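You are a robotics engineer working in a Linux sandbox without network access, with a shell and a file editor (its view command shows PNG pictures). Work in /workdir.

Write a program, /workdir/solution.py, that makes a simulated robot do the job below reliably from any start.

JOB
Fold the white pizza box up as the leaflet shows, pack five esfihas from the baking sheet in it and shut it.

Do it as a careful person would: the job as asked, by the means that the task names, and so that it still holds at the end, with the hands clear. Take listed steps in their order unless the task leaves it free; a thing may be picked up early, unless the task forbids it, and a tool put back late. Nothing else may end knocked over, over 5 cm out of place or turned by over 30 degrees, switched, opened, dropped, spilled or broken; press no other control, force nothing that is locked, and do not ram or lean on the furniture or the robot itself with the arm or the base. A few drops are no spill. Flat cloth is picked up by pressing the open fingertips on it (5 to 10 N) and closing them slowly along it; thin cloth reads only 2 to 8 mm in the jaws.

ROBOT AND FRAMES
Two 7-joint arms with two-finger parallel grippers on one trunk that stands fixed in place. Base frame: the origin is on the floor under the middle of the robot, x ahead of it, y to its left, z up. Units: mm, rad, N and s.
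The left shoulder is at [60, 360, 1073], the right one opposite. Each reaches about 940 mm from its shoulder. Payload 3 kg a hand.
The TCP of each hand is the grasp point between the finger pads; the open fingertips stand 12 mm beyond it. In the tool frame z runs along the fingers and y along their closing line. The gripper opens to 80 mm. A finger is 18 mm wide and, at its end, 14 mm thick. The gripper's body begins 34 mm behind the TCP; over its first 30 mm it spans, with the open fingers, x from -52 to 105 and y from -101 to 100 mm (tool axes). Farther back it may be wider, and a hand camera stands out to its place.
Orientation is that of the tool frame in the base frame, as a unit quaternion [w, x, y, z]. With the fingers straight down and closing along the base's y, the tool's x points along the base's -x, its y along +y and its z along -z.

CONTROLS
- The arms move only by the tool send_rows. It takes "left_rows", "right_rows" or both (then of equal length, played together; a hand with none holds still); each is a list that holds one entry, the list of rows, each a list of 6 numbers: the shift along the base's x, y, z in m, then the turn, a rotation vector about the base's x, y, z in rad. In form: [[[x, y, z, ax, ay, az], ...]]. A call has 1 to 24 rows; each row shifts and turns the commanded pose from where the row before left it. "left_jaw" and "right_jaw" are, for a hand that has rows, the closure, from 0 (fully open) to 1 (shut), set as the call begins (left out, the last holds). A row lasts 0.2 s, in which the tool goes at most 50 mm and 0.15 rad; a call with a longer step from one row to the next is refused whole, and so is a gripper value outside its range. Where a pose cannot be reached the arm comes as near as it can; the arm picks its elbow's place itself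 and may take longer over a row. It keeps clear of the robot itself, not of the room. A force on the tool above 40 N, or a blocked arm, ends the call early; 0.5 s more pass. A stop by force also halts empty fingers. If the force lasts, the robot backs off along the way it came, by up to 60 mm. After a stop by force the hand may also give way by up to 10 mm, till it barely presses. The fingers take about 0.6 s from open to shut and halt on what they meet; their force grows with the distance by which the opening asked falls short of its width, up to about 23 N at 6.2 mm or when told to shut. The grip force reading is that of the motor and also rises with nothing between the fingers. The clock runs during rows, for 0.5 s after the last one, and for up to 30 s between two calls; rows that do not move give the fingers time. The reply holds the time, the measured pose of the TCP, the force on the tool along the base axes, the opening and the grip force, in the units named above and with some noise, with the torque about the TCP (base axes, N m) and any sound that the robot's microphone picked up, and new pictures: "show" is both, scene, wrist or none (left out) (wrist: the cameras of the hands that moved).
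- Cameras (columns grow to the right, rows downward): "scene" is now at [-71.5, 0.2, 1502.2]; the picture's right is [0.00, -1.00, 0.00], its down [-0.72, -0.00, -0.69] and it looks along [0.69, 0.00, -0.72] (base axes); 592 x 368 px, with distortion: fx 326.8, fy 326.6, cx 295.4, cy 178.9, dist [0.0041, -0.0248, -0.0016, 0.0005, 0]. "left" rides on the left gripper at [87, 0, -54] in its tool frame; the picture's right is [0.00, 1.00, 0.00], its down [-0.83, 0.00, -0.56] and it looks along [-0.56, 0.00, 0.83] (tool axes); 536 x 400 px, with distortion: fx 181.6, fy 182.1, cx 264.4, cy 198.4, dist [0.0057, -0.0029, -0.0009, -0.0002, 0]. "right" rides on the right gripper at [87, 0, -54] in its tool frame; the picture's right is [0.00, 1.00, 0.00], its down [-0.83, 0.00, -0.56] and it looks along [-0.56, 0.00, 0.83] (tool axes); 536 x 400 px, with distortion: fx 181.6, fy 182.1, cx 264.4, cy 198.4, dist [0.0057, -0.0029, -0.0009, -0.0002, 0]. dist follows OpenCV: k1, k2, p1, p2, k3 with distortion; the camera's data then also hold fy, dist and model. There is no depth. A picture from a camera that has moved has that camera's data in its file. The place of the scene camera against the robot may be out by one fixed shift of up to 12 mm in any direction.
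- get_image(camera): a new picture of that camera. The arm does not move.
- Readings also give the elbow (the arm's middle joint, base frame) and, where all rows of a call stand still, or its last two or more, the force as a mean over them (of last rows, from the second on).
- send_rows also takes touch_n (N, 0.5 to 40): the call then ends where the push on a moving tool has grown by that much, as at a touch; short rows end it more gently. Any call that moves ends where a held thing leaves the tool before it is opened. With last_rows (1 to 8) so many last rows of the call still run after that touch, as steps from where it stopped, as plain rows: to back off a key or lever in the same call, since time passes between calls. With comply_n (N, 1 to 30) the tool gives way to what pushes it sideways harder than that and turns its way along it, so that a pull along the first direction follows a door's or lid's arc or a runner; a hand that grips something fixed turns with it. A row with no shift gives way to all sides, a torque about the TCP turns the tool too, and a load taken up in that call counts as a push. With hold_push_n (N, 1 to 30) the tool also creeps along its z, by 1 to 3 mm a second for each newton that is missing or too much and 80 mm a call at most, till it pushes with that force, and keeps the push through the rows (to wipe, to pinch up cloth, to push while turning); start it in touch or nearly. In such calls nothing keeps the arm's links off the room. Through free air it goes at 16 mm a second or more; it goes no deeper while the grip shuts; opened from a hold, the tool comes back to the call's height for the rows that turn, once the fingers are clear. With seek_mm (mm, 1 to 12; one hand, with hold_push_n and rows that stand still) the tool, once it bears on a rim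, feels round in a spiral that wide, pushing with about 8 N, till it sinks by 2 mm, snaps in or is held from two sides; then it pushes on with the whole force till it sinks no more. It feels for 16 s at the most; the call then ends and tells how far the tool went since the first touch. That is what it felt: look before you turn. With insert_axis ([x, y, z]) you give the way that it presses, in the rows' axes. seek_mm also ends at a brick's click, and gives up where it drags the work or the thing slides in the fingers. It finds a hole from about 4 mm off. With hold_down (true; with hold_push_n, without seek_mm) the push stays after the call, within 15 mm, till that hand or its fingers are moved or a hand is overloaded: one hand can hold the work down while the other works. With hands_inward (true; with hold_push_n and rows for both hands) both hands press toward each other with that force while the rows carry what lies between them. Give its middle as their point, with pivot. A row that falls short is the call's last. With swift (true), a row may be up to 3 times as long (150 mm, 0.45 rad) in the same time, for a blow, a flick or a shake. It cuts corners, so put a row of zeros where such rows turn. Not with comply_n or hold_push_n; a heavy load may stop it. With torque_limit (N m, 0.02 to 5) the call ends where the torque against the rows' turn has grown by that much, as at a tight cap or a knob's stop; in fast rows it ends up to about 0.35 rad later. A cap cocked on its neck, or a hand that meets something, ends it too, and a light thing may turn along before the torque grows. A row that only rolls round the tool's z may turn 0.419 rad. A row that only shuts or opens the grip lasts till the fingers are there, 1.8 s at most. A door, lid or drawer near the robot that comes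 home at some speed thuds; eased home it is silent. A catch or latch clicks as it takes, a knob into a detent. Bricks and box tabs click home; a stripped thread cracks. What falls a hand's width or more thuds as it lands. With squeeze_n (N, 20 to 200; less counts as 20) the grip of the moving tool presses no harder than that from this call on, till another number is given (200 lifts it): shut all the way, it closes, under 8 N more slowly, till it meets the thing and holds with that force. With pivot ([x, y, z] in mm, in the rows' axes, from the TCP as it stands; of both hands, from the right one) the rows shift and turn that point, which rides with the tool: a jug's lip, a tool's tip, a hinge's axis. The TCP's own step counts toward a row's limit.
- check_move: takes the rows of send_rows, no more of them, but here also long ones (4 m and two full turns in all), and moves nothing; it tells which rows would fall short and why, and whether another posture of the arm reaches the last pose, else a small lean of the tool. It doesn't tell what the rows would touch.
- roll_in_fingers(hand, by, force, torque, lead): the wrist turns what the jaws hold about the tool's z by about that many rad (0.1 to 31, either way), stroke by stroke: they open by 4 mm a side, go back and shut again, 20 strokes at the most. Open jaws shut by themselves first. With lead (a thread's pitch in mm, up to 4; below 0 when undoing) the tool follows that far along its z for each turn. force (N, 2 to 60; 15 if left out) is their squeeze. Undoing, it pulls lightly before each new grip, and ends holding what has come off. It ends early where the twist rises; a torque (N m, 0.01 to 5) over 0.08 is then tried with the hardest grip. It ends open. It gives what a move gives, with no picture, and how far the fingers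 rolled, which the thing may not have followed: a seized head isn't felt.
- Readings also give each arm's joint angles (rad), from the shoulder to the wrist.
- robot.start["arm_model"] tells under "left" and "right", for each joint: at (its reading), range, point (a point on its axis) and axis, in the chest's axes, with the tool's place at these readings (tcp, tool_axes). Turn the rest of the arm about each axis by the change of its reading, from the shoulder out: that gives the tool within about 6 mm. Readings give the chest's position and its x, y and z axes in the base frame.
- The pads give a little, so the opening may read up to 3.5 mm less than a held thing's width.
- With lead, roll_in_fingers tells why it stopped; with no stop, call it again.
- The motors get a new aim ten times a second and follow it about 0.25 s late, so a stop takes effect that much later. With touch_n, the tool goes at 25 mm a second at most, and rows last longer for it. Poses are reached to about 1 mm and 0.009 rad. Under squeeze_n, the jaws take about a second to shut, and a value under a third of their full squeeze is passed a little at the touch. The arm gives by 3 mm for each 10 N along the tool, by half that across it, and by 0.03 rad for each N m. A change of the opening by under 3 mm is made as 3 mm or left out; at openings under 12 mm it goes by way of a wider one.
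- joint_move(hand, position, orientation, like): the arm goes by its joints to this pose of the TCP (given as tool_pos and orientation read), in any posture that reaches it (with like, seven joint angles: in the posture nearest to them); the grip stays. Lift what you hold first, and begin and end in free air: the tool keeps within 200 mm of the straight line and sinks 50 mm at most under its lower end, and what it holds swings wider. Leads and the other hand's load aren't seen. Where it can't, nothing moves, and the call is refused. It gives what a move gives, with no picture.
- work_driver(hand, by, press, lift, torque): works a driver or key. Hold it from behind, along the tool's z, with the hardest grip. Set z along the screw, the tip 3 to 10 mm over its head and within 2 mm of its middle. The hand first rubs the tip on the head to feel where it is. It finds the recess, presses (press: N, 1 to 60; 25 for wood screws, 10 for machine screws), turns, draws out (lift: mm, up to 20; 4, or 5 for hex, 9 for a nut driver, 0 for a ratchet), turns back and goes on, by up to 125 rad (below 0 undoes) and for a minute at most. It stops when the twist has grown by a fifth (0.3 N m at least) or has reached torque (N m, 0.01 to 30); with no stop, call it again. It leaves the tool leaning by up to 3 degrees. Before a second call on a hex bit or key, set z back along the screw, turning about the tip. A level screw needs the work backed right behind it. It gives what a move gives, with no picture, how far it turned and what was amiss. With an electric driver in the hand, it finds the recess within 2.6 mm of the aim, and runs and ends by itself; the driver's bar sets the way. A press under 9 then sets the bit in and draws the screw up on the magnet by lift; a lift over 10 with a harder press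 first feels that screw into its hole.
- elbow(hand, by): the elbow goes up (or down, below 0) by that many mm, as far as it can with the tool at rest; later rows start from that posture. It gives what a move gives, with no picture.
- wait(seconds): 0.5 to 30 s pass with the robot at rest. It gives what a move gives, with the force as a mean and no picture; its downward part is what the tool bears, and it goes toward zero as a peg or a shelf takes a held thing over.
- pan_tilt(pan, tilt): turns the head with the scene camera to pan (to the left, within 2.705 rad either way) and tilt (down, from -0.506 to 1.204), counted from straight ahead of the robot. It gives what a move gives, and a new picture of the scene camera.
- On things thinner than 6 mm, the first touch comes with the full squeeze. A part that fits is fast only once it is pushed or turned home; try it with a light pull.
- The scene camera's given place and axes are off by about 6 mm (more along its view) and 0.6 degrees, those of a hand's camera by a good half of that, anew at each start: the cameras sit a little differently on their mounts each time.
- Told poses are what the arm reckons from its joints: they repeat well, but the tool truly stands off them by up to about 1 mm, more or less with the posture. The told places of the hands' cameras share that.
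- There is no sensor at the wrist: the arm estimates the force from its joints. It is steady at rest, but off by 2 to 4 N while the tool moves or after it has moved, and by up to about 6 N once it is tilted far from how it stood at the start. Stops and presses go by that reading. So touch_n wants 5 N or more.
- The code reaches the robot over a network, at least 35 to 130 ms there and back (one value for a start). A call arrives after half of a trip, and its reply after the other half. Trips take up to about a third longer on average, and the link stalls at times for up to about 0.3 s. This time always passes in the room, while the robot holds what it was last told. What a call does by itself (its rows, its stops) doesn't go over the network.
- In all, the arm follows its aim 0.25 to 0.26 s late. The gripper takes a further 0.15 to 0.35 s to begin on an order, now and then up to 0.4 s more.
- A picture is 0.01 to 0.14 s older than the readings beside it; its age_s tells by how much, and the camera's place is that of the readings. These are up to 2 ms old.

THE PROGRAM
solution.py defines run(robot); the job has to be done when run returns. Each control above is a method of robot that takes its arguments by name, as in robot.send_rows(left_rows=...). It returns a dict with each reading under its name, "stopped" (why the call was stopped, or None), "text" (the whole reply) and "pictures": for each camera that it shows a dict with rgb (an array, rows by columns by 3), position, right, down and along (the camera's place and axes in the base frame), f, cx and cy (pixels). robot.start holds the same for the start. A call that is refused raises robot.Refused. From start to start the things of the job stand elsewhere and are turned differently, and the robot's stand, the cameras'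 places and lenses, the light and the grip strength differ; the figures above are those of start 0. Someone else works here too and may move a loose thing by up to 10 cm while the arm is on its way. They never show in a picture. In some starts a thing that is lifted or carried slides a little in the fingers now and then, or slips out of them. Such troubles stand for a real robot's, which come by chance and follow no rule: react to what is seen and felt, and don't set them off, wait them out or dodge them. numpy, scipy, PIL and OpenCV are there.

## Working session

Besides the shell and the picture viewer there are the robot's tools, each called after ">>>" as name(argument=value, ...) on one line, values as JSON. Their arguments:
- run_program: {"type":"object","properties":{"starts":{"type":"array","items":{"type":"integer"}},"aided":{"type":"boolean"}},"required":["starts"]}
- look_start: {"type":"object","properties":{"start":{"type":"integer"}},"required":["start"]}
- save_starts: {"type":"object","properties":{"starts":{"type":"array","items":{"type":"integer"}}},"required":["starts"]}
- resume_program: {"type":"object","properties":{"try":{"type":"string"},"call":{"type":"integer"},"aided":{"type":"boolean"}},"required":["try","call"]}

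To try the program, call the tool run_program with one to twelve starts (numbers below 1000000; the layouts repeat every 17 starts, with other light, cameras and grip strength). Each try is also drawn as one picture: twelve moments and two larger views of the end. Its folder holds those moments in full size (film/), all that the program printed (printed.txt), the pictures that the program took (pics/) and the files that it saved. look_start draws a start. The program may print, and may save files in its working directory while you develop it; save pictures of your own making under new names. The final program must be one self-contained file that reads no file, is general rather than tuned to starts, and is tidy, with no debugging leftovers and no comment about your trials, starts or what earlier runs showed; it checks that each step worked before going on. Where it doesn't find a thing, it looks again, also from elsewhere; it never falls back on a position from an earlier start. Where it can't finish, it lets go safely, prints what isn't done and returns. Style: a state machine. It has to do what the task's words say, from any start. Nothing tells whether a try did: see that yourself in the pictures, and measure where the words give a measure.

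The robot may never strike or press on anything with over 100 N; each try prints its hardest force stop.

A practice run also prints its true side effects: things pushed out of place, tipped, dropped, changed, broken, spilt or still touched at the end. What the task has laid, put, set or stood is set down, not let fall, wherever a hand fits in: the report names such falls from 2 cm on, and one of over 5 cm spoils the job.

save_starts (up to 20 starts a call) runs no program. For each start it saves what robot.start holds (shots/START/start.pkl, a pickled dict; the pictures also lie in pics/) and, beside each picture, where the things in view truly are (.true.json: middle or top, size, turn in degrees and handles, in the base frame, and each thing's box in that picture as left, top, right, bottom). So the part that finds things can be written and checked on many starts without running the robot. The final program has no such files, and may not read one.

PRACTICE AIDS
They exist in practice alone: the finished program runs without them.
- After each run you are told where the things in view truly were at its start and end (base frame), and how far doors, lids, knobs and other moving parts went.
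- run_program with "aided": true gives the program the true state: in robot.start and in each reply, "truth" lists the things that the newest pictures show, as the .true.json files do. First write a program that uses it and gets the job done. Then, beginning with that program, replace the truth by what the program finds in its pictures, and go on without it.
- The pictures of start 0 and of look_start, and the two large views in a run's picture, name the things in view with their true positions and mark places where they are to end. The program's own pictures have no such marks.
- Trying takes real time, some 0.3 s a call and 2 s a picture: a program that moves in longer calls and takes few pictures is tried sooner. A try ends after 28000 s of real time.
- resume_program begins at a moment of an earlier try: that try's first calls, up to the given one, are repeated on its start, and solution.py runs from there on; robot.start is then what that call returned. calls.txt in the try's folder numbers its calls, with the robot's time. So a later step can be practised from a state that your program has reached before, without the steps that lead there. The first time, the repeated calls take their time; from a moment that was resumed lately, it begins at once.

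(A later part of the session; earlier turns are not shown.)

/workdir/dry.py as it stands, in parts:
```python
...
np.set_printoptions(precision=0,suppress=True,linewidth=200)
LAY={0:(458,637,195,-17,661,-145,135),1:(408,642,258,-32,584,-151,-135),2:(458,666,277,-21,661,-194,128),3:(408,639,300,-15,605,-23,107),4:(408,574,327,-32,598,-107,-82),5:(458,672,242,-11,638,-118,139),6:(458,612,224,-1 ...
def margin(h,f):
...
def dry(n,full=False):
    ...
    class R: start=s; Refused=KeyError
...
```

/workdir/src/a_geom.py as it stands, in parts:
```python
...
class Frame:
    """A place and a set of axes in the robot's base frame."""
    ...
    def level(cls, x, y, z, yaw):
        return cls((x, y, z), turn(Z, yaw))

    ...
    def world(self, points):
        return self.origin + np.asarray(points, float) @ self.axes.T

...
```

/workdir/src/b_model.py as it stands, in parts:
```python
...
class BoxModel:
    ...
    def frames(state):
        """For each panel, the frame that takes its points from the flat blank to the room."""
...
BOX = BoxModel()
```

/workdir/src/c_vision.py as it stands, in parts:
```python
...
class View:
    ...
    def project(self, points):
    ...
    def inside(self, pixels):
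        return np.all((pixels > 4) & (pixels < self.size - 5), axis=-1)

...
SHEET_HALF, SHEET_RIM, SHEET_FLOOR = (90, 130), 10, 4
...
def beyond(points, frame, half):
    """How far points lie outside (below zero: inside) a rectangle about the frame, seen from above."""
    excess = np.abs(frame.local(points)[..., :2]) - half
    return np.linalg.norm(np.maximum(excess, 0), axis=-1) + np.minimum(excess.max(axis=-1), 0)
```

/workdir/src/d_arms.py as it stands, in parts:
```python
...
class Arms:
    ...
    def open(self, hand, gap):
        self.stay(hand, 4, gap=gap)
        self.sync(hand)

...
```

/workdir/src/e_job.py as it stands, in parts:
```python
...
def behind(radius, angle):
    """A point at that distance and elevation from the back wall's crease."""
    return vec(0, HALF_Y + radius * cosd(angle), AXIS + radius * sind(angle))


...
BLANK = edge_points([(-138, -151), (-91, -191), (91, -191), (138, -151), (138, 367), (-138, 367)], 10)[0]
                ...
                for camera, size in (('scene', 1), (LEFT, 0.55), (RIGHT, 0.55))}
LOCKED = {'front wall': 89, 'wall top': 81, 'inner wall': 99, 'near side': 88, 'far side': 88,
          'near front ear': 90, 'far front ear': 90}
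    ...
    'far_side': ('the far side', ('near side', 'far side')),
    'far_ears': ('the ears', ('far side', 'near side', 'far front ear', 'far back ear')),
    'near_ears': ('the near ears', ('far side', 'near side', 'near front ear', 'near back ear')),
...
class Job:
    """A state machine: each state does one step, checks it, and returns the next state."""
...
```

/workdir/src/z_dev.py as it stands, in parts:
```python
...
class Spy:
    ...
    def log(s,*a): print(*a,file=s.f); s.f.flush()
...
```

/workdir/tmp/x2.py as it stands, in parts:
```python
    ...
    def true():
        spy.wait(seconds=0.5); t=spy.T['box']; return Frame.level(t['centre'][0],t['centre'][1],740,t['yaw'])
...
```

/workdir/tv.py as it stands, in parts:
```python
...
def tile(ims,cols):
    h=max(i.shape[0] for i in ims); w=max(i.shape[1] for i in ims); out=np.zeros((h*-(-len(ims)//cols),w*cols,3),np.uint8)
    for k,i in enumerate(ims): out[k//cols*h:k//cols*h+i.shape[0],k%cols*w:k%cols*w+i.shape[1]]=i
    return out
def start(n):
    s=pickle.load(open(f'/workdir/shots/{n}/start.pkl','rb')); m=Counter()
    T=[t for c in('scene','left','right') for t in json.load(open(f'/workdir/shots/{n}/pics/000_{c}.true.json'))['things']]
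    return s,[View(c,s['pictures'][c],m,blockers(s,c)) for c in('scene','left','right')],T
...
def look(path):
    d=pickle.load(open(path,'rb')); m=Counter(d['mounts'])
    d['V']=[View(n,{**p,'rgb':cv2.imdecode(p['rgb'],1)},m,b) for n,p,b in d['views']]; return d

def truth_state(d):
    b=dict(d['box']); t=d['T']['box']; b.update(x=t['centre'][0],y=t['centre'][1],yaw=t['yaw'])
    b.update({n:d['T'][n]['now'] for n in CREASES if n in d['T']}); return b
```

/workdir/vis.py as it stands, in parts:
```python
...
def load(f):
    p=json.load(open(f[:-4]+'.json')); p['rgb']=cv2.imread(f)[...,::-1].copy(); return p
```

```bash
cd /workdir; for s in 103 104 107 108 109 111 113 116 120; do echo $s $(grep -m1 -o "baking sheet [-0-9 ]*y[-0-9]*" runs/077_start$s/log.txt) "|" $(grep "^STATE near_side" runs/077_start$s/log.txt | head -1 | grep -o "sheet.*clock"); done; grep -o "baking sheet [-0-9 ]*y[-0-9]*" runs/077_start109/log.txt; cat shots/7/pics/000_scene.true.json | python3 -c "
import json,sys
for t in json.load(sys.stdin)['things']:
    if 'box' not in t['name'] or t['name']=='white pizza box': print(t)"
```

```text
103 baking sheet 584 -151 745 y-135 |
104 baking sheet 661 -194 745 y128 | sheet [ 656.9 -192. 127.5] clock
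107 baking sheet 638 -118 745 y139 | sheet [ 638. -115.5 139.5] clock
108 baking sheet 618 -240 745 y-77 | sheet [ 614.3 -238.5 102. ] clock
109 baking sheet 705 -98 745 y-6 | sheet [697.8 -96. 174. ] clock
111 baking sheet 619 -143 745 y-104 | sheet [ 619.8 -145.5 75. ] clock
113 baking sheet 638 -160 745 y104 | sheet [ 633.2 -160.5 104.2] clock
116 baking sheet 648 -214 745 y108 | sheet [ 648.4 -208.5 109.5] clock
120 baking sheet 584 -151 745 y-135 |
baking sheet 705 -98 745 y-6
{'name': 'white pizza box', 'centre': [628.0, 279.0, 741.0], 'size': [193.0, 203.0, 3.0], 'yaw': 29.0, 'tilt': 0, 'foot_top_z': [740.0, 743.0], 'box': [213, 153, 277, 200]}
{'name': 'esfiha', 'centre': [751.0, -60.0, 753.0], 'size': [52.0, 51.0, 18.0], 'yaw': -156.0, 'tilt': 0, 'foot_top_z': [744.0, 762.0], 'box': [326, 153, 339, 163]}
{'name': 'esfiha', 'centre': [742.0, -145.0, 753.0], 'size': [52.0, 51.0, 18.0], 'yaw': 64.0, 'tilt': 0, 'foot_top_z': [744.0, 762.0], 'box': [347, 156, 360, 167]}
{'name': 'esfiha', 'centre': [663.0, -93.0, 753.0], 'size': [52.0, 51.0, 18.0], 'yaw': 134.0, 'tilt': 0, 'foot_top_z': [744.0, 762.0], 'box': [334, 169, 348, 180]}
{'name': 'esfiha', 'centre': [654.0, -175.0, 753.0], 'size': [52.0, 51.0, 18.0], 'yaw': -6.0, 'tilt': 0, 'foot_top_z': [744.0, 762.0], 'box': [356, 172, 370, 184]}
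{'name': 'esfiha', 'centre': [672.0, -12.0, 753.0], 'size': [52.0, 51.0, 18.0], 'yaw': -86.0, 'tilt': 0, 'foot_top_z': [744.0, 762.0], 'box': [313, 165, 327, 176]}
```

```bash
cd /workdir; ls runs/077_start109/pics | head -20; cat tv.py; cat mont.py
```

```text
000_left.json
000_left.png
000_right.json
000_right.png
000_scene.json
000_scene.png
002_scene.json
002_scene.png
003_left.json
003_left.png
004_right.json
004_right.png
007_left.json
007_left.png
008_right.json
008_right.png
019_left.json
019_left.png
020_right.json
020_right.png
# offline helpers
import pickle,json,time,sys
exec(''.join(open(f'/workdir/src/{n}.py').read() for n in('a_geom','b_model','c_vision')))
np.set_printoptions(precision=1,suppress=True,linewidth=200)
def hand_frame(r,h):
    q=r[h+'_orientation']; return Frame(r[h+'_tool_pos'],Rotation.from_quat([*q[1:],q[0]]).as_matrix())
def blockers(r,cam):
    balls=[]
    for h in (LEFT,RIGHT):
        f=hand_frame(r,h); g=r[h+'_finger_gap']/2; wrist=f.world((0,0,-215)); el=vec(*r[h+'_elbow'])
        rods=[(f.world((0,s*(g+7),3)),f.world((0,s*(g+14),-34)),15) for s in(1,-1)]+[(f.world((0,-80,-66)),f.world((0,80,-66)),46)]
        if cam!=h: rods+=[(f.world((0,0,-100)),wrist,60),(f.world((40,0,-70)),f.world((90,0,-60)),28),(wrist,el,85),(el,vec(60,360 if h==LEFT else -360,1073),85)]
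        for a,b,rad in rods: balls+=[(p,rad) for p in np.linspace(a,b,int(np.linalg.norm(b-a)/rad*1.5)+2)]
    return balls
def flat(x,y,yaw,z=740.): return dict(x=x,y=y,z=z,yaw=yaw,pitch=0.,roll=0.,**{n:0. for n in CREASES})
def overlay(v,state,k=2):
    im=cv2.resize(v.rgb[...,::-1],None,fx=k,fy=k,interpolation=cv2.INTER_CUBIC).copy()
    for _,e,P,Tn in sightings(state,[v]):
        z=v.zoom(P); px,n=v.project_edges(P,Tn); o,s=v.nearest_edges(px,n,z,e)
        for p,oo,ss,u in zip(px,o,s,e.unsure|e.brown): cv2.circle(im,tuple(np.rint((p+.5)*k-.5).astype(int).tolist()),1,((255,200,0) if u else (0,200,0)) if ss>.25 and abs(oo)<1.3*z else (0,0,255),-1)
    return im
def tile(ims,cols):
    h=max(i.shape[0] for i in ims); w=max(i.shape[1] for i in ims); out=np.zeros((h*-(-len(ims)//cols),w*cols,3),np.uint8)
    for k,i in enumerate(ims): out[k//cols*h:k//cols*h+i.shape[0],k%cols*w:k%cols*w+i.shape[1]]=i
    return out
def start(n):
    s=pickle.load(open(f'/workdir/shots/{n}/start.pkl','rb')); m=Counter()
    T=[t for c in('scene','left','right') for t in json.load(open(f'/workdir/shots/{n}/pics/000_{c}.true.json'))['things']]
    return s,[View(c,s['pictures'][c],m,blockers(s,c)) for c in('scene','left','right')],T
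import glob
def look(path):
    d=pickle.load(open(path,'rb')); m=Counter(d['mounts'])
    d['V']=[View(n,{**p,'rgb':cv2.imdecode(p['rgb'],1)},m,b) for n,p,b in d['views']]; return d

def truth_state(d):
    b=dict(d['box']); t=d['T']['box']; b.update(x=t['centre'][0],y=t['centre'][1],yaw=t['yaw'])
    b.update({n:d['T'][n]['now'] for n in CREASES if n in d['T']}); return b
import sys,cv2,numpy as np
# usage: mont.py out cols scale files...
out,cols,sc=sys.argv[1],int(sys.argv[2]),float(sys.argv[3])
ims=[]
for f in sys.argv[4:]:
    im=cv2.imread(f)
    im=cv2.resize(im,None,fx=sc,fy=sc,interpolation=cv2.INTER_CUBIC if sc>1 else cv2.INTER_AREA)
    cv2.putText(im,f.split('/')[-1][:-4],(4,14),cv2.FONT_HERSHEY_SIMPLEX,0.5,(0,255,255),1)
    ims.append(im)
H=max(i.shape[0] for i in ims);W=max(i.shape[1] for i in ims)
ims=[cv2.copyMakeBorder(i,0,H-i.shape[0],0,W-i.shape[1],cv2.BORDER_CONSTANT) for i in ims]
while len(ims)%cols: ims.append(np.zeros_like(ims[0]))
cv2.imwrite(out,np.vstack([np.hstack(ims[i:i+cols]) for i in range(0,len(ims),cols)]))
```

```bash
cd /workdir; python3 - <<'P'
import json,glob,re
L={}
for n in range(17):
    for f in sorted(glob.glob(f'/workdir/shots/{n}/pics/000_*.true.json')):
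        for t in json.load(open(f))['things']:
            if t['name']=='baking sheet': L[n]=(t['centre'][:2],t['yaw'])
for f in sorted(glob.glob('/workdir/runs/0[67]*_start*/log.txt')):
    n=int(re.search(r'start(\d+)',f).group(1))%17
    m=re.search(r'baking sheet (-?\d+) (-?\d+) \d+ y(-?\d+)',open(f).read())
    if m and n not in L: L[n]=('log',m.groups())
for n in sorted(L): print(n,L[n])
P
python3 dry.py
```

```text
0 ([661.0, -145.0], 135.0)
1 ([584.0, -151.0], -135.0)
2 ([661.0, -194.0], 128.0)
3 ([605.0, -23.0], 107.0)
4 ([598.0, -107.0], -82.0)
5 ([638.0, -118.0], 139.0)
6 ([618.0, -240.0], -77.0)
7 ('log', ('705', '-98', '-6'))
8 ([604.0, -148.0], -156.0)
9 ([619.0, -143.0], -104.0)
10 ([674.0, -158.0], -166.0)
11 ([638.0, -160.0], 104.0)
12 ([645.0, -153.0], -104.0)
13 ([638.0, -156.0], 5.0)
14 ([648.0, -214.0], 108.0)
15 ('log', ('570', '-94', '65'))
16 ([613.0, -169.0], 147.0)
0 [548. 220.   0.] [568. 220.  45.] [583. 200.   0.] [566. 150.   0.]
1 [498. 220.   0.] [538. 240.  45.] [560. 200.   0.] [516. 150.   0.]
2 [548. 220.   0.] [568. 220.  45.] [583. 200.   0.] [566. 150.   0.]
3 [498. 275.   0.] [538. 295.  45.] [560. 245.   0.] [516. 195.   0.]
4 [498. 220.   0.] [538. 220.  45.] [560. 200.   0.] [516. 150.   0.]
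5 [548. 255.   0.] [568. 250.  45.] [583. 200.   0.] [566. 160.   0.]
6 [548. 220.   0.] [568. 220.  45.] [583. 200.   0.] [566. 150.   0.]
7 [548. 220.   0.] [568. 220.  45.] [583. 200.   0.] [566. 150.   0.]
8 [548. 220.   0.] [568. 230.  45.] [583. 200.   0.] [566. 150.   0.]
9 [498. 220.   0.] [538. 220.  45.] [560. 200.   0.] [516. 150.   0.]
10 [548. 220.   0.] [568. 220.  45.] [583. 200.   0.] [566. 150.   0.]
11 [548. 220.   0.] [568. 220.  45.] [583. 200.   0.] [566. 150.   0.]
12 [548. 220.   0.] [568. 220.  45.] [583. 200.   0.] [566. 150.   0.]
13 [498. 220.   0.] [538. 220.  45.] [560. 200.   0.] [516. 150.   0.]
14 [548. 220.   0.] [568. 220.  45.] [583. 200.   0.] [566. 150.   0.]
15 [498. 220.   0.] [538. 220.  45.] [560. 200.   0.] [516. 150.   0.]
16 [498. 220.   0.] [538. 220.  45.] [560. 200.   0.] [516. 150.   0.]
near_side:481 r 5:11
pack:973>carry_esfiha:919 r 5:7
```

```bash
cd /workdir; sed -i 's/7:(458,628,279,29,710,-140,0)/7:(458,628,279,29,705,-98,-6)/; s/15:(408,657,292,8,570,-150,0)/15:(408,657,292,8,570,-94,65)/' dry.py; python3 dry.py 7 15; cat > tmp/d1.py <<'P'
import sys; sys.argv=['x']
src=open('/workdir/dry.py').read().split("if __name__")[0]
exec(src)
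for x in (568,):
  for y in (220,250,275,300):
    for yaw in (45,38,30,24):
        Job.work_place=lambda self: Frame.level(x,y,740,yaw)
        rec,pl=dry(7)
        st=('far_ears','near_ears','front_wall','roll_over','lock_tabs','far_side')
        w=sorted([(m,k) for k,m in rec.items() if k[0].startswith(st)])
        L=[a for a in w if a[1][1]=='l'][0]; R=[a for a in w if a[1][1]=='r'][0]
        room=beyond(Frame.level(x,y,740,yaw).world(BLANK),Frame.level(705,-98,740,-6),SHEET_HALF).min()
        print(x,y,yaw,'room %.0f'%room,'L %.0f %s'%(L[0],L[1][0]),'R %.0f %s'%(R[0],R[1][0]))
P
python3 tmp/d1.py
```

```text
7 [548. 250.   0.] [568. 265.  45.] [583. 200.   0.] [566. 165.   0.]
15 [498. 255.   0.] [538. 245.  45.] [560. 200.   0.] [516. 165.   0.]
front_wall:644 r 7:9
pack:973 r 7:11
pack:973>carry_esfiha:915 r 7:9
pack:973>carry_esfiha:919 r 7:3
pack:973>carry_esfiha:921 r 7:11
568 220 45 room -15 L 12 far_side:531 R 30 front_wall:644
568 220 38 room -6 L 6 far_ears:578>fold_ear:567 R 66 front_wall:644
568 220 30 room -3 L -4 far_ears:578>fold_ear:567 R 94 lock_tabs:710
568 220 24 room -1 L -9 far_ears:578>fold_ear:567 R 83 near_ears:614>fold_ear:568
568 250 45 room 10 L 12 far_side:531 R 16 front_wall:644
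568 250 38 room 13 L 9 far_ears:578>fold_ear:567 R 52 front_wall:644
568 250 30 room 21 L 0 far_ears:578>fold_ear:567 R 72 lock_tabs:710
568 250 24 room 25 L -4 far_ears:578>fold_ear:567 R 57 near_ears:614>fold_ear:568
568 275 45 room 34 L 12 far_side:531 R 5 front_wall:644
568 275 38 room 33 L 10 far_ears:578>fold_ear:567 R 40 front_wall:644
568 275 30 room 42 L 3 far_ears:578>fold_ear:567 R 54 near_ears:614>fold_ear:568
568 275 24 room 48 L -0 far_ears:578>fold_ear:567 R 35 near_ears:614>fold_ear:568
568 300 45 room 59 L 12 far_side:531 R -8 front_wall:644
568 300 38 room 57 L 11 far_ears:578>fold_ear:567 R 28 front_wall:644
568 300 30 room 64 L 5 far_ears:578>fold_ear:567 R 32 near_ears:614>fold_ear:568
568 300 24 room 71 L 3 far_ears:578>fold_ear:567 R 12 near_ears:614>fold_ear:568
```

```bash
cd /workdir; cat tmp/x5.py; python3 mont.py tmp/m.png 3 1.15 runs/077_start103/pics/{003_left,025_left,028_left,031_left,038_left}.png runs/077_start120/pics/{009_left,012_left,014_left,021_left}.png
```

```text
run0=run
def run(robot):
    b=[t for t in robot.start['truth'] if t['name']=='white pizza box'][0]['centre']
    if np.hypot(b[0]-642,b[1]-258)>8: return run0(robot)
    late=abs(robot.start['pictures']['scene']['f']-F103)<0.06
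    mv=Arms.move
    Arms.move=lambda s,w,g=None,step=45,**o:mv(s,w,g,step=7 if step==0.5 else step,**o)
    spy=Spy(robot); job=spy.job=Job(spy); arms=job.arms; job.survey()
    if late: job.overhang()
    def truthbox():
        t=spy.T['box']; job.box.update(x=t['centre'][0],y=t['centre'][1],yaw=t['yaw']); return job.frame
    def closeups(n=3):
        box=truthbox()
        for p,h,lx,ly in (((190,130,75),0,-5,0),((115,215,75),90,0,-5),((50,130,85),180,-5,0))[:n]:
            with suppress(Setback): arms.travel({LEFT:box.tip(p,hand_down(h,lx,ly))},850,{LEFT:80})
            arms.views(LEFT)
    try:
        arms.views('scene'); closeups(); box=truthbox()
        f=lambda z:box.tip((112,-70,z),hand_down(180,0,-15))
        arms.travel({RIGHT:f(50)},850,{RIGHT:0}); arms.go(RIGHT,f(12)); arms.stay(RIGHT,10,hold_push_n=22,hold_down=True)
        arms.travel({LEFT:Frame((600,400,1020),hand_down(180,8))},940,{LEFT:80}); checks=find_checks(*arms.views(LEFT),job.sheet); c=checks.mean(0); print('late',late,'towel',job.towel,c,box.local(c))
        at=lambda p:Frame(p,hand_down(0,-30)); start=at((c[0],c[1],764))
        arms.travel({LEFT:start.shifted(80*Z)},890,{LEFT:70}); arms.go(LEFT,start,step=15); arms.shut(LEFT); y0=box.local(c)[1]
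        for x,y,z in ((box.local(c)[0],y0,55),(150,y0+50,55),(135,y0+100,55),(130,y0+140,55),(130,y0+170,55),(130,y0+200,55),(130,y0+230,55),(130,y0+260,55)):
            arms.go(LEFT,at(box.world((x,y,z))),step=6); arms.views('scene'); F=np.linalg.norm(arms.force(LEFT)); print(int(y),'%.0f'%F,end='; ')
            if F>22: break
        arms.go(LEFT,at(job.towel+10*Z),step=12); print('home F',arms.force(LEFT)); arms.views('scene'); arms.open(LEFT,70); arms.shift(LEFT,vec(-20,0,100),step=25); closeups(1)
        arms.shift(RIGHT,80*Z); arms.travel({LEFT:Frame((600,400,1020),hand_down(180,8))},940,{LEFT:80}); arms.views(LEFT)
    except Setback as e: print(e)
F103=313.9
```

View /workdir/tmp/m.png

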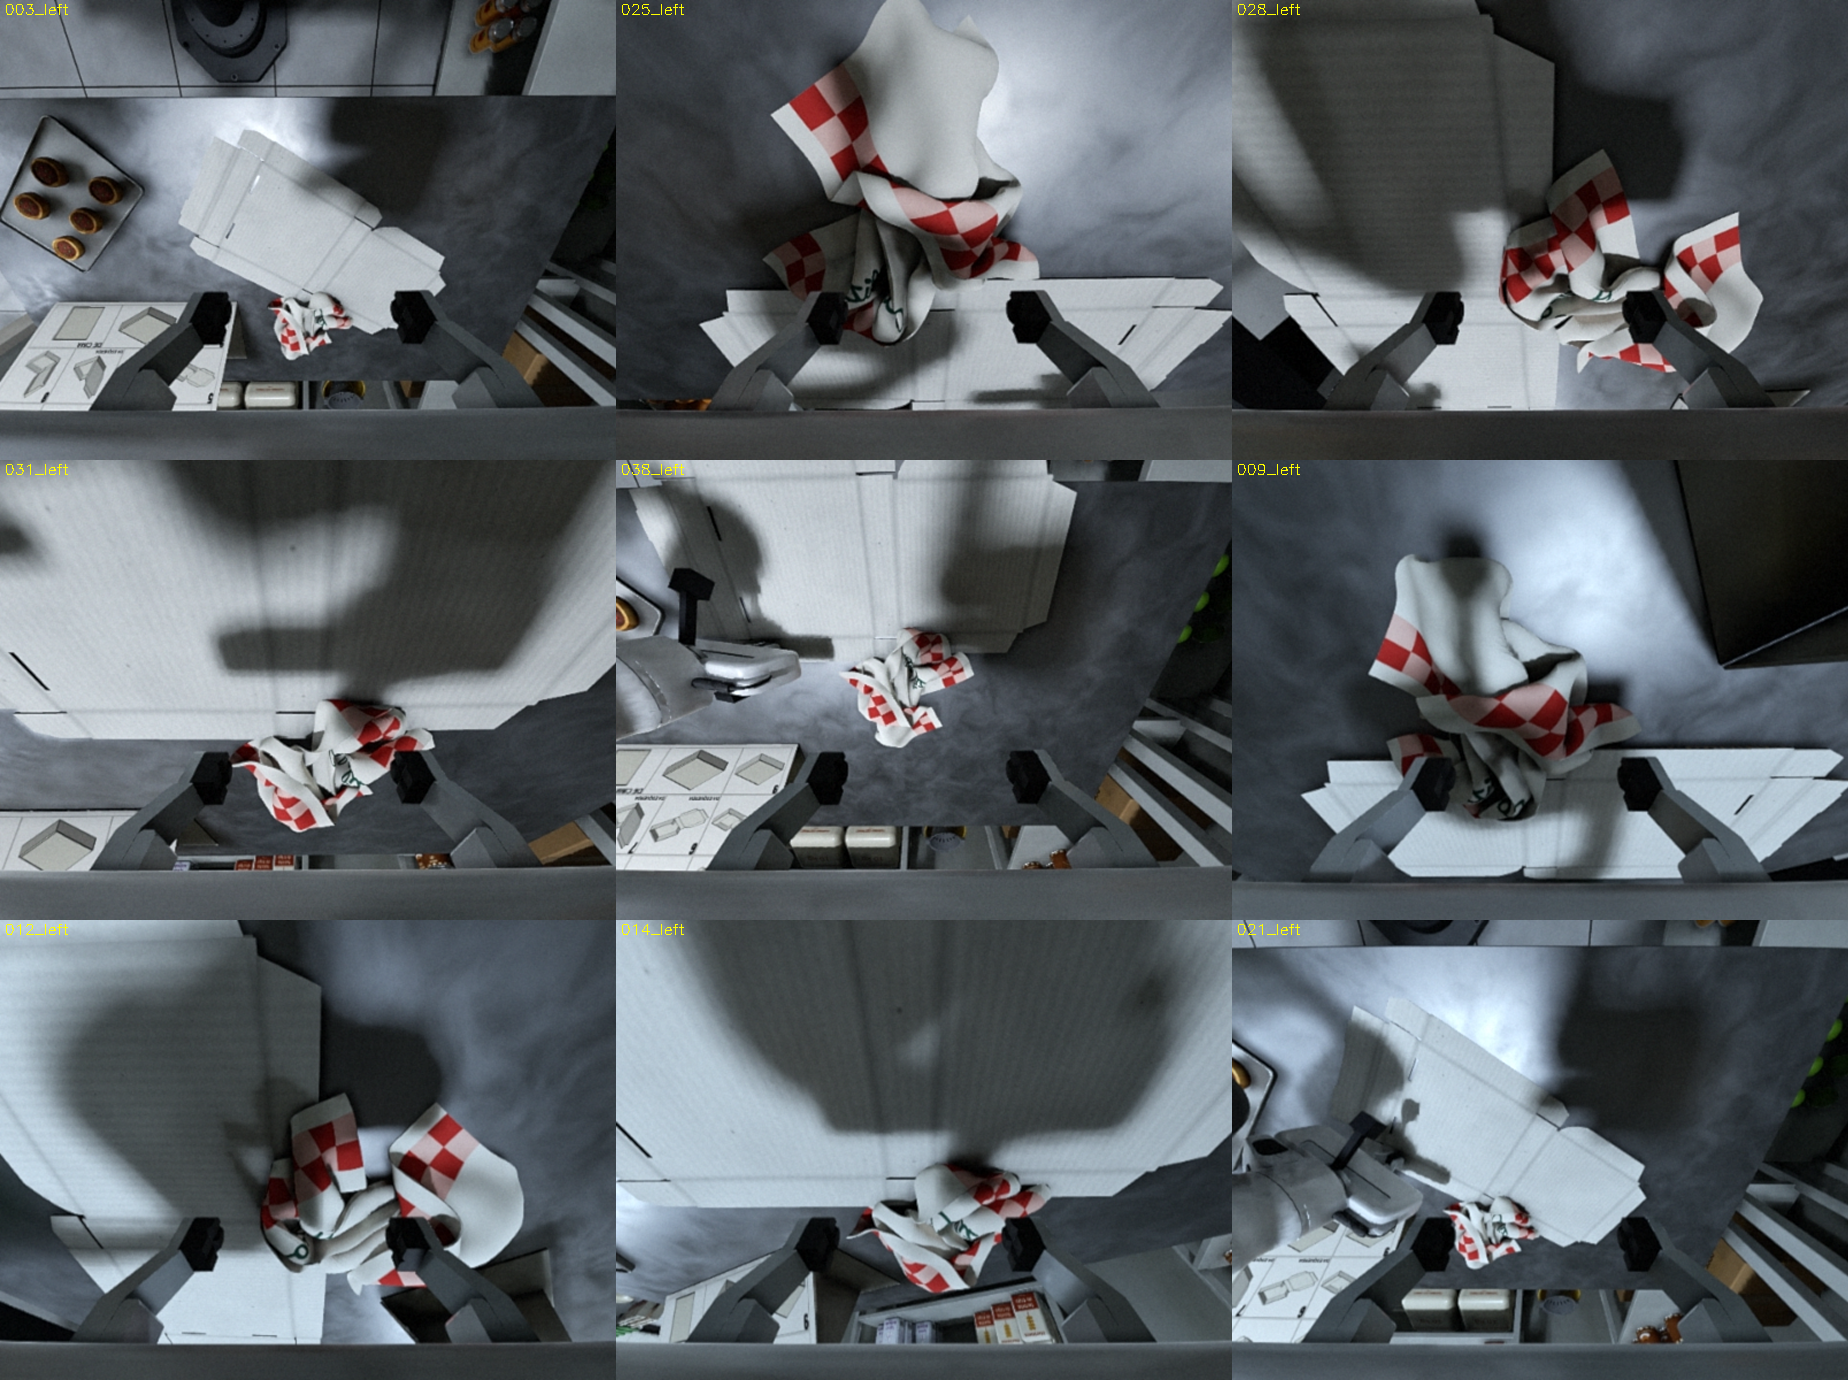

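```bash
cd /workdir; ls runs/075_start103/ runs/076_start103 2>/dev/null | tr '\n' ' '; grep -E "^STATE" runs/075_start103/log.txt | cut -c1-40 | tr '\n' ';'; python3 - <<'P'
exec(open('/workdir/tv.py').read())
ims=[]
for f in sorted(glob.glob('/workdir/runs/075_start103/look_*.pkl')):
    n=int(f[-7:-4])
    if n<55 or n>200: continue
    d=look(f)
    for v in d['V']:
        if v.name=='scene': continue
        st=truth_state(d); fr=BOX.frames(st)['far back ear']; p=fr.world((118,130,1))
        px=v.project(p); dist=np.linalg.norm(p-v.told.origin)
        if not v.inside(px): continue
        r=int(np.clip(110*v.focal[0]/dist,50,130))
        im=cv2.getRectSubPix(v.rgb[...,::-1].copy(),(2*r,2*r),tuple(map(float,px)))
        im=cv2.resize(im,(440,440),interpolation=cv2.INTER_CUBIC); cv2.putText(im,'%d %s FS%.0f E%.0f'%(n,v.name,st['far side'],st['far back ear']),(4,16),0,0.6,(0,255,255),1); ims.append(im)
print(len(ims)); cv2.imwrite('/workdir/tmp/m.png',tile(ims[:12],4))
P
```

```text
runs/075_start103/: calls.txt film film.png log.txt look_007.pkl look_041.pkl look_044.pkl look_058.pkl look_062.pkl look_065.pkl look_066.pkl look_098.pkl look_101.pkl look_112.pkl look_115.pkl look_125.pkl look_128.pkl look_136.pkl look_147.pkl look_157.pkl look_164.pkl look_171.pkl look_177.pkl look_188.pkl look_205.pkl look_217.pkl look_239.pkl look_251.pkl look_264.pkl look_270.pkl look_284.pkl look_298.pkl look_311.pkl look_321.pkl pics printed.txt solution.py state_000.pkl state_004.pkl state_037.pkl state_041.pkl state_055.pkl state_066.pkl state_094.pkl state_098.pkl state_109.pkl state_112.pkl state_122.pkl state_125.pkl state_133.pkl state_147.pkl state_161.pkl state_164.pkl state_177.pkl state_205.pkl state_217.pkl state_226.pkl state_239.pkl state_264.pkl state_298.pkl state_307.pkl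 state_311.pkl  runs/076_start103: calls.txt film film.png log.txt look_007.pkl look_018.pkl look_022.pkl look_025.pkl look_026.pkl look_029.pkl look_068.pkl pics printed.txt solution.py state_000.pkl state_004.pkl state_015.pkl state_026.pkl state_034.pkl state_068.pkl STATE survey at call 0 t=0 table 740.0 e;STATE overhang at call 4 t=2 table 740.0;STATE regroup at call 37 t=160 table 740;STATE overhang at call 41 t=163 table 74;STATE calibrate at call 55 t=207 table 7;STATE overhang at call 66 t=226 table 74;STATE tidy_towel at call 66 t=226 table ;STATE calibrate at call 94 t=304 table 7;STATE overhang at call 98 t=309 table 74;STATE calibrate at call 109 t=339 table ;STATE overhang at call 112 t=342 table 7;STATE calibrate at call 122 t=363 table ;STATE overhang at call 125 t=367 table 7;STATE near_side at call 125 t=367 table ;STATE far_side at call 133 t=389 table 7;STATE far_ears at call 147 t=419 table 7;STATE regroup at call 161 t=448 table 74;STATE far_ears at call 164 t=453 table 7;STATE near_ears at call 177 t=496 table ;STATE front_wall at call 205 t=559 table;STATE roll_over at call 217 t=580 table ;STATE lock_tabs at call 226 t=602 table ;STATE back_wall at call 239 t=621 table ;STATE wings at call 264 t=670 table 740.;STATE flap at call 298 t=750 table 740.4;STATE regroup at call 307 t=771 table 74;STATE flap at call 311 t=773 table 740.4;28
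```

View /workdir/tmp/m.png

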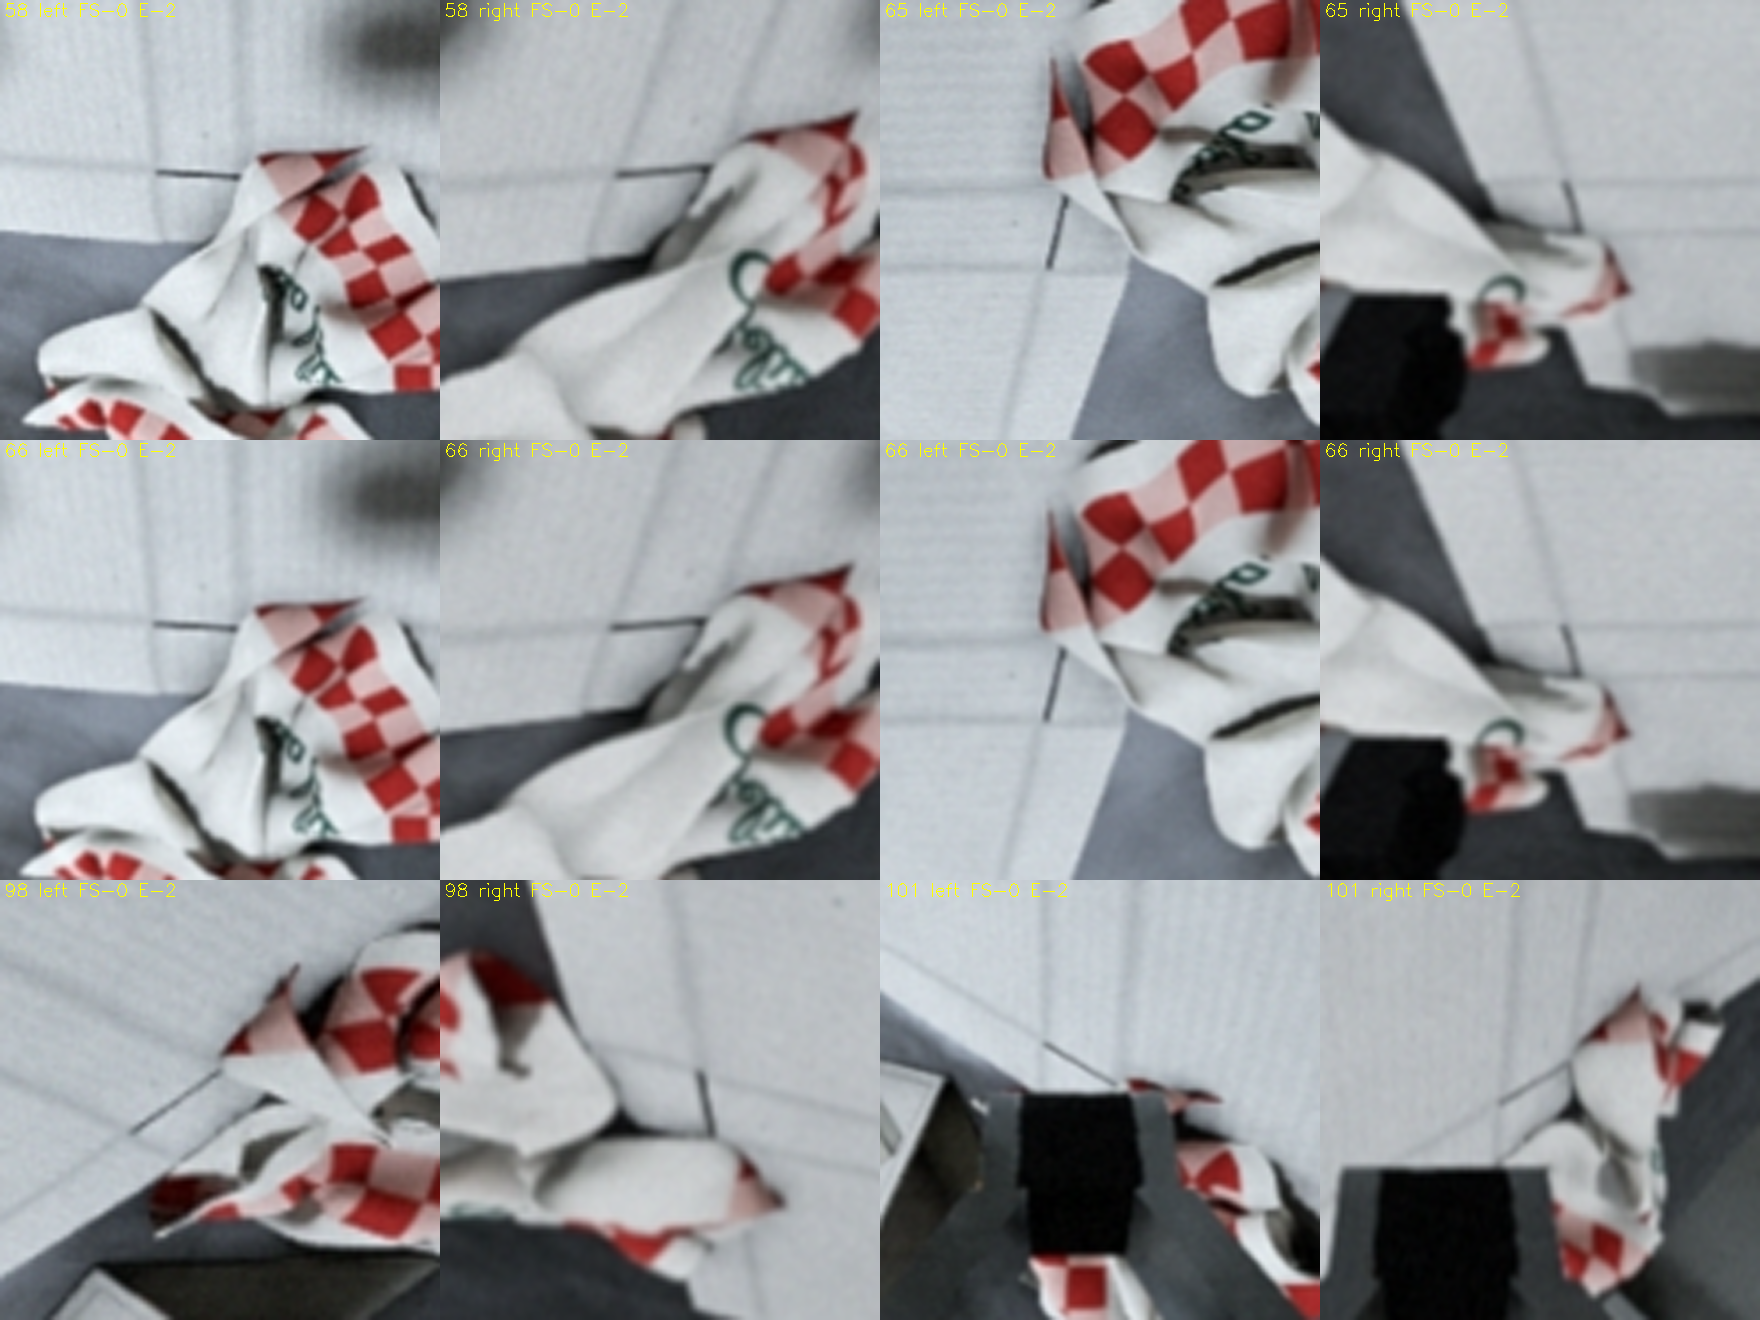

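```bash
cd /workdir; python3 - <<'P'
exec(open('/workdir/tv.py').read())
ims=[]
for f in sorted(glob.glob('/workdir/runs/075_start103/look_*.pkl')):
    n=int(f[-7:-4])
    if n<130: continue
    d=look(f)
    for v in d['V']:
        if v.name=='scene': continue
        st=truth_state(d); fr=BOX.frames(st)['base']; p=fr.world((95,130,20))
        px=v.project(p); dist=np.linalg.norm(p-v.told.origin)
        if not v.inside(px) or dist>400: continue
        r=int(np.clip(130*v.focal[0]/dist,50,130))
        im=cv2.getRectSubPix(v.rgb[...,::-1].copy(),(2*r,2*r),tuple(map(float,px)))
        im=cv2.resize(im,(440,440),interpolation=cv2.INTER_CUBIC); cv2.putText(im,'%d %s FS%.0f E%.0f BW%.0f'%(n,v.name,st['far side'],st['far back ear'],st['back wall']),(4,16),0,0.6,(0,255,255),1); ims.append(im)
print(len(ims)); cv2.imwrite('/workdir/tmp/m.png',tile(ims[:16],4))
P
```

```text
18
```

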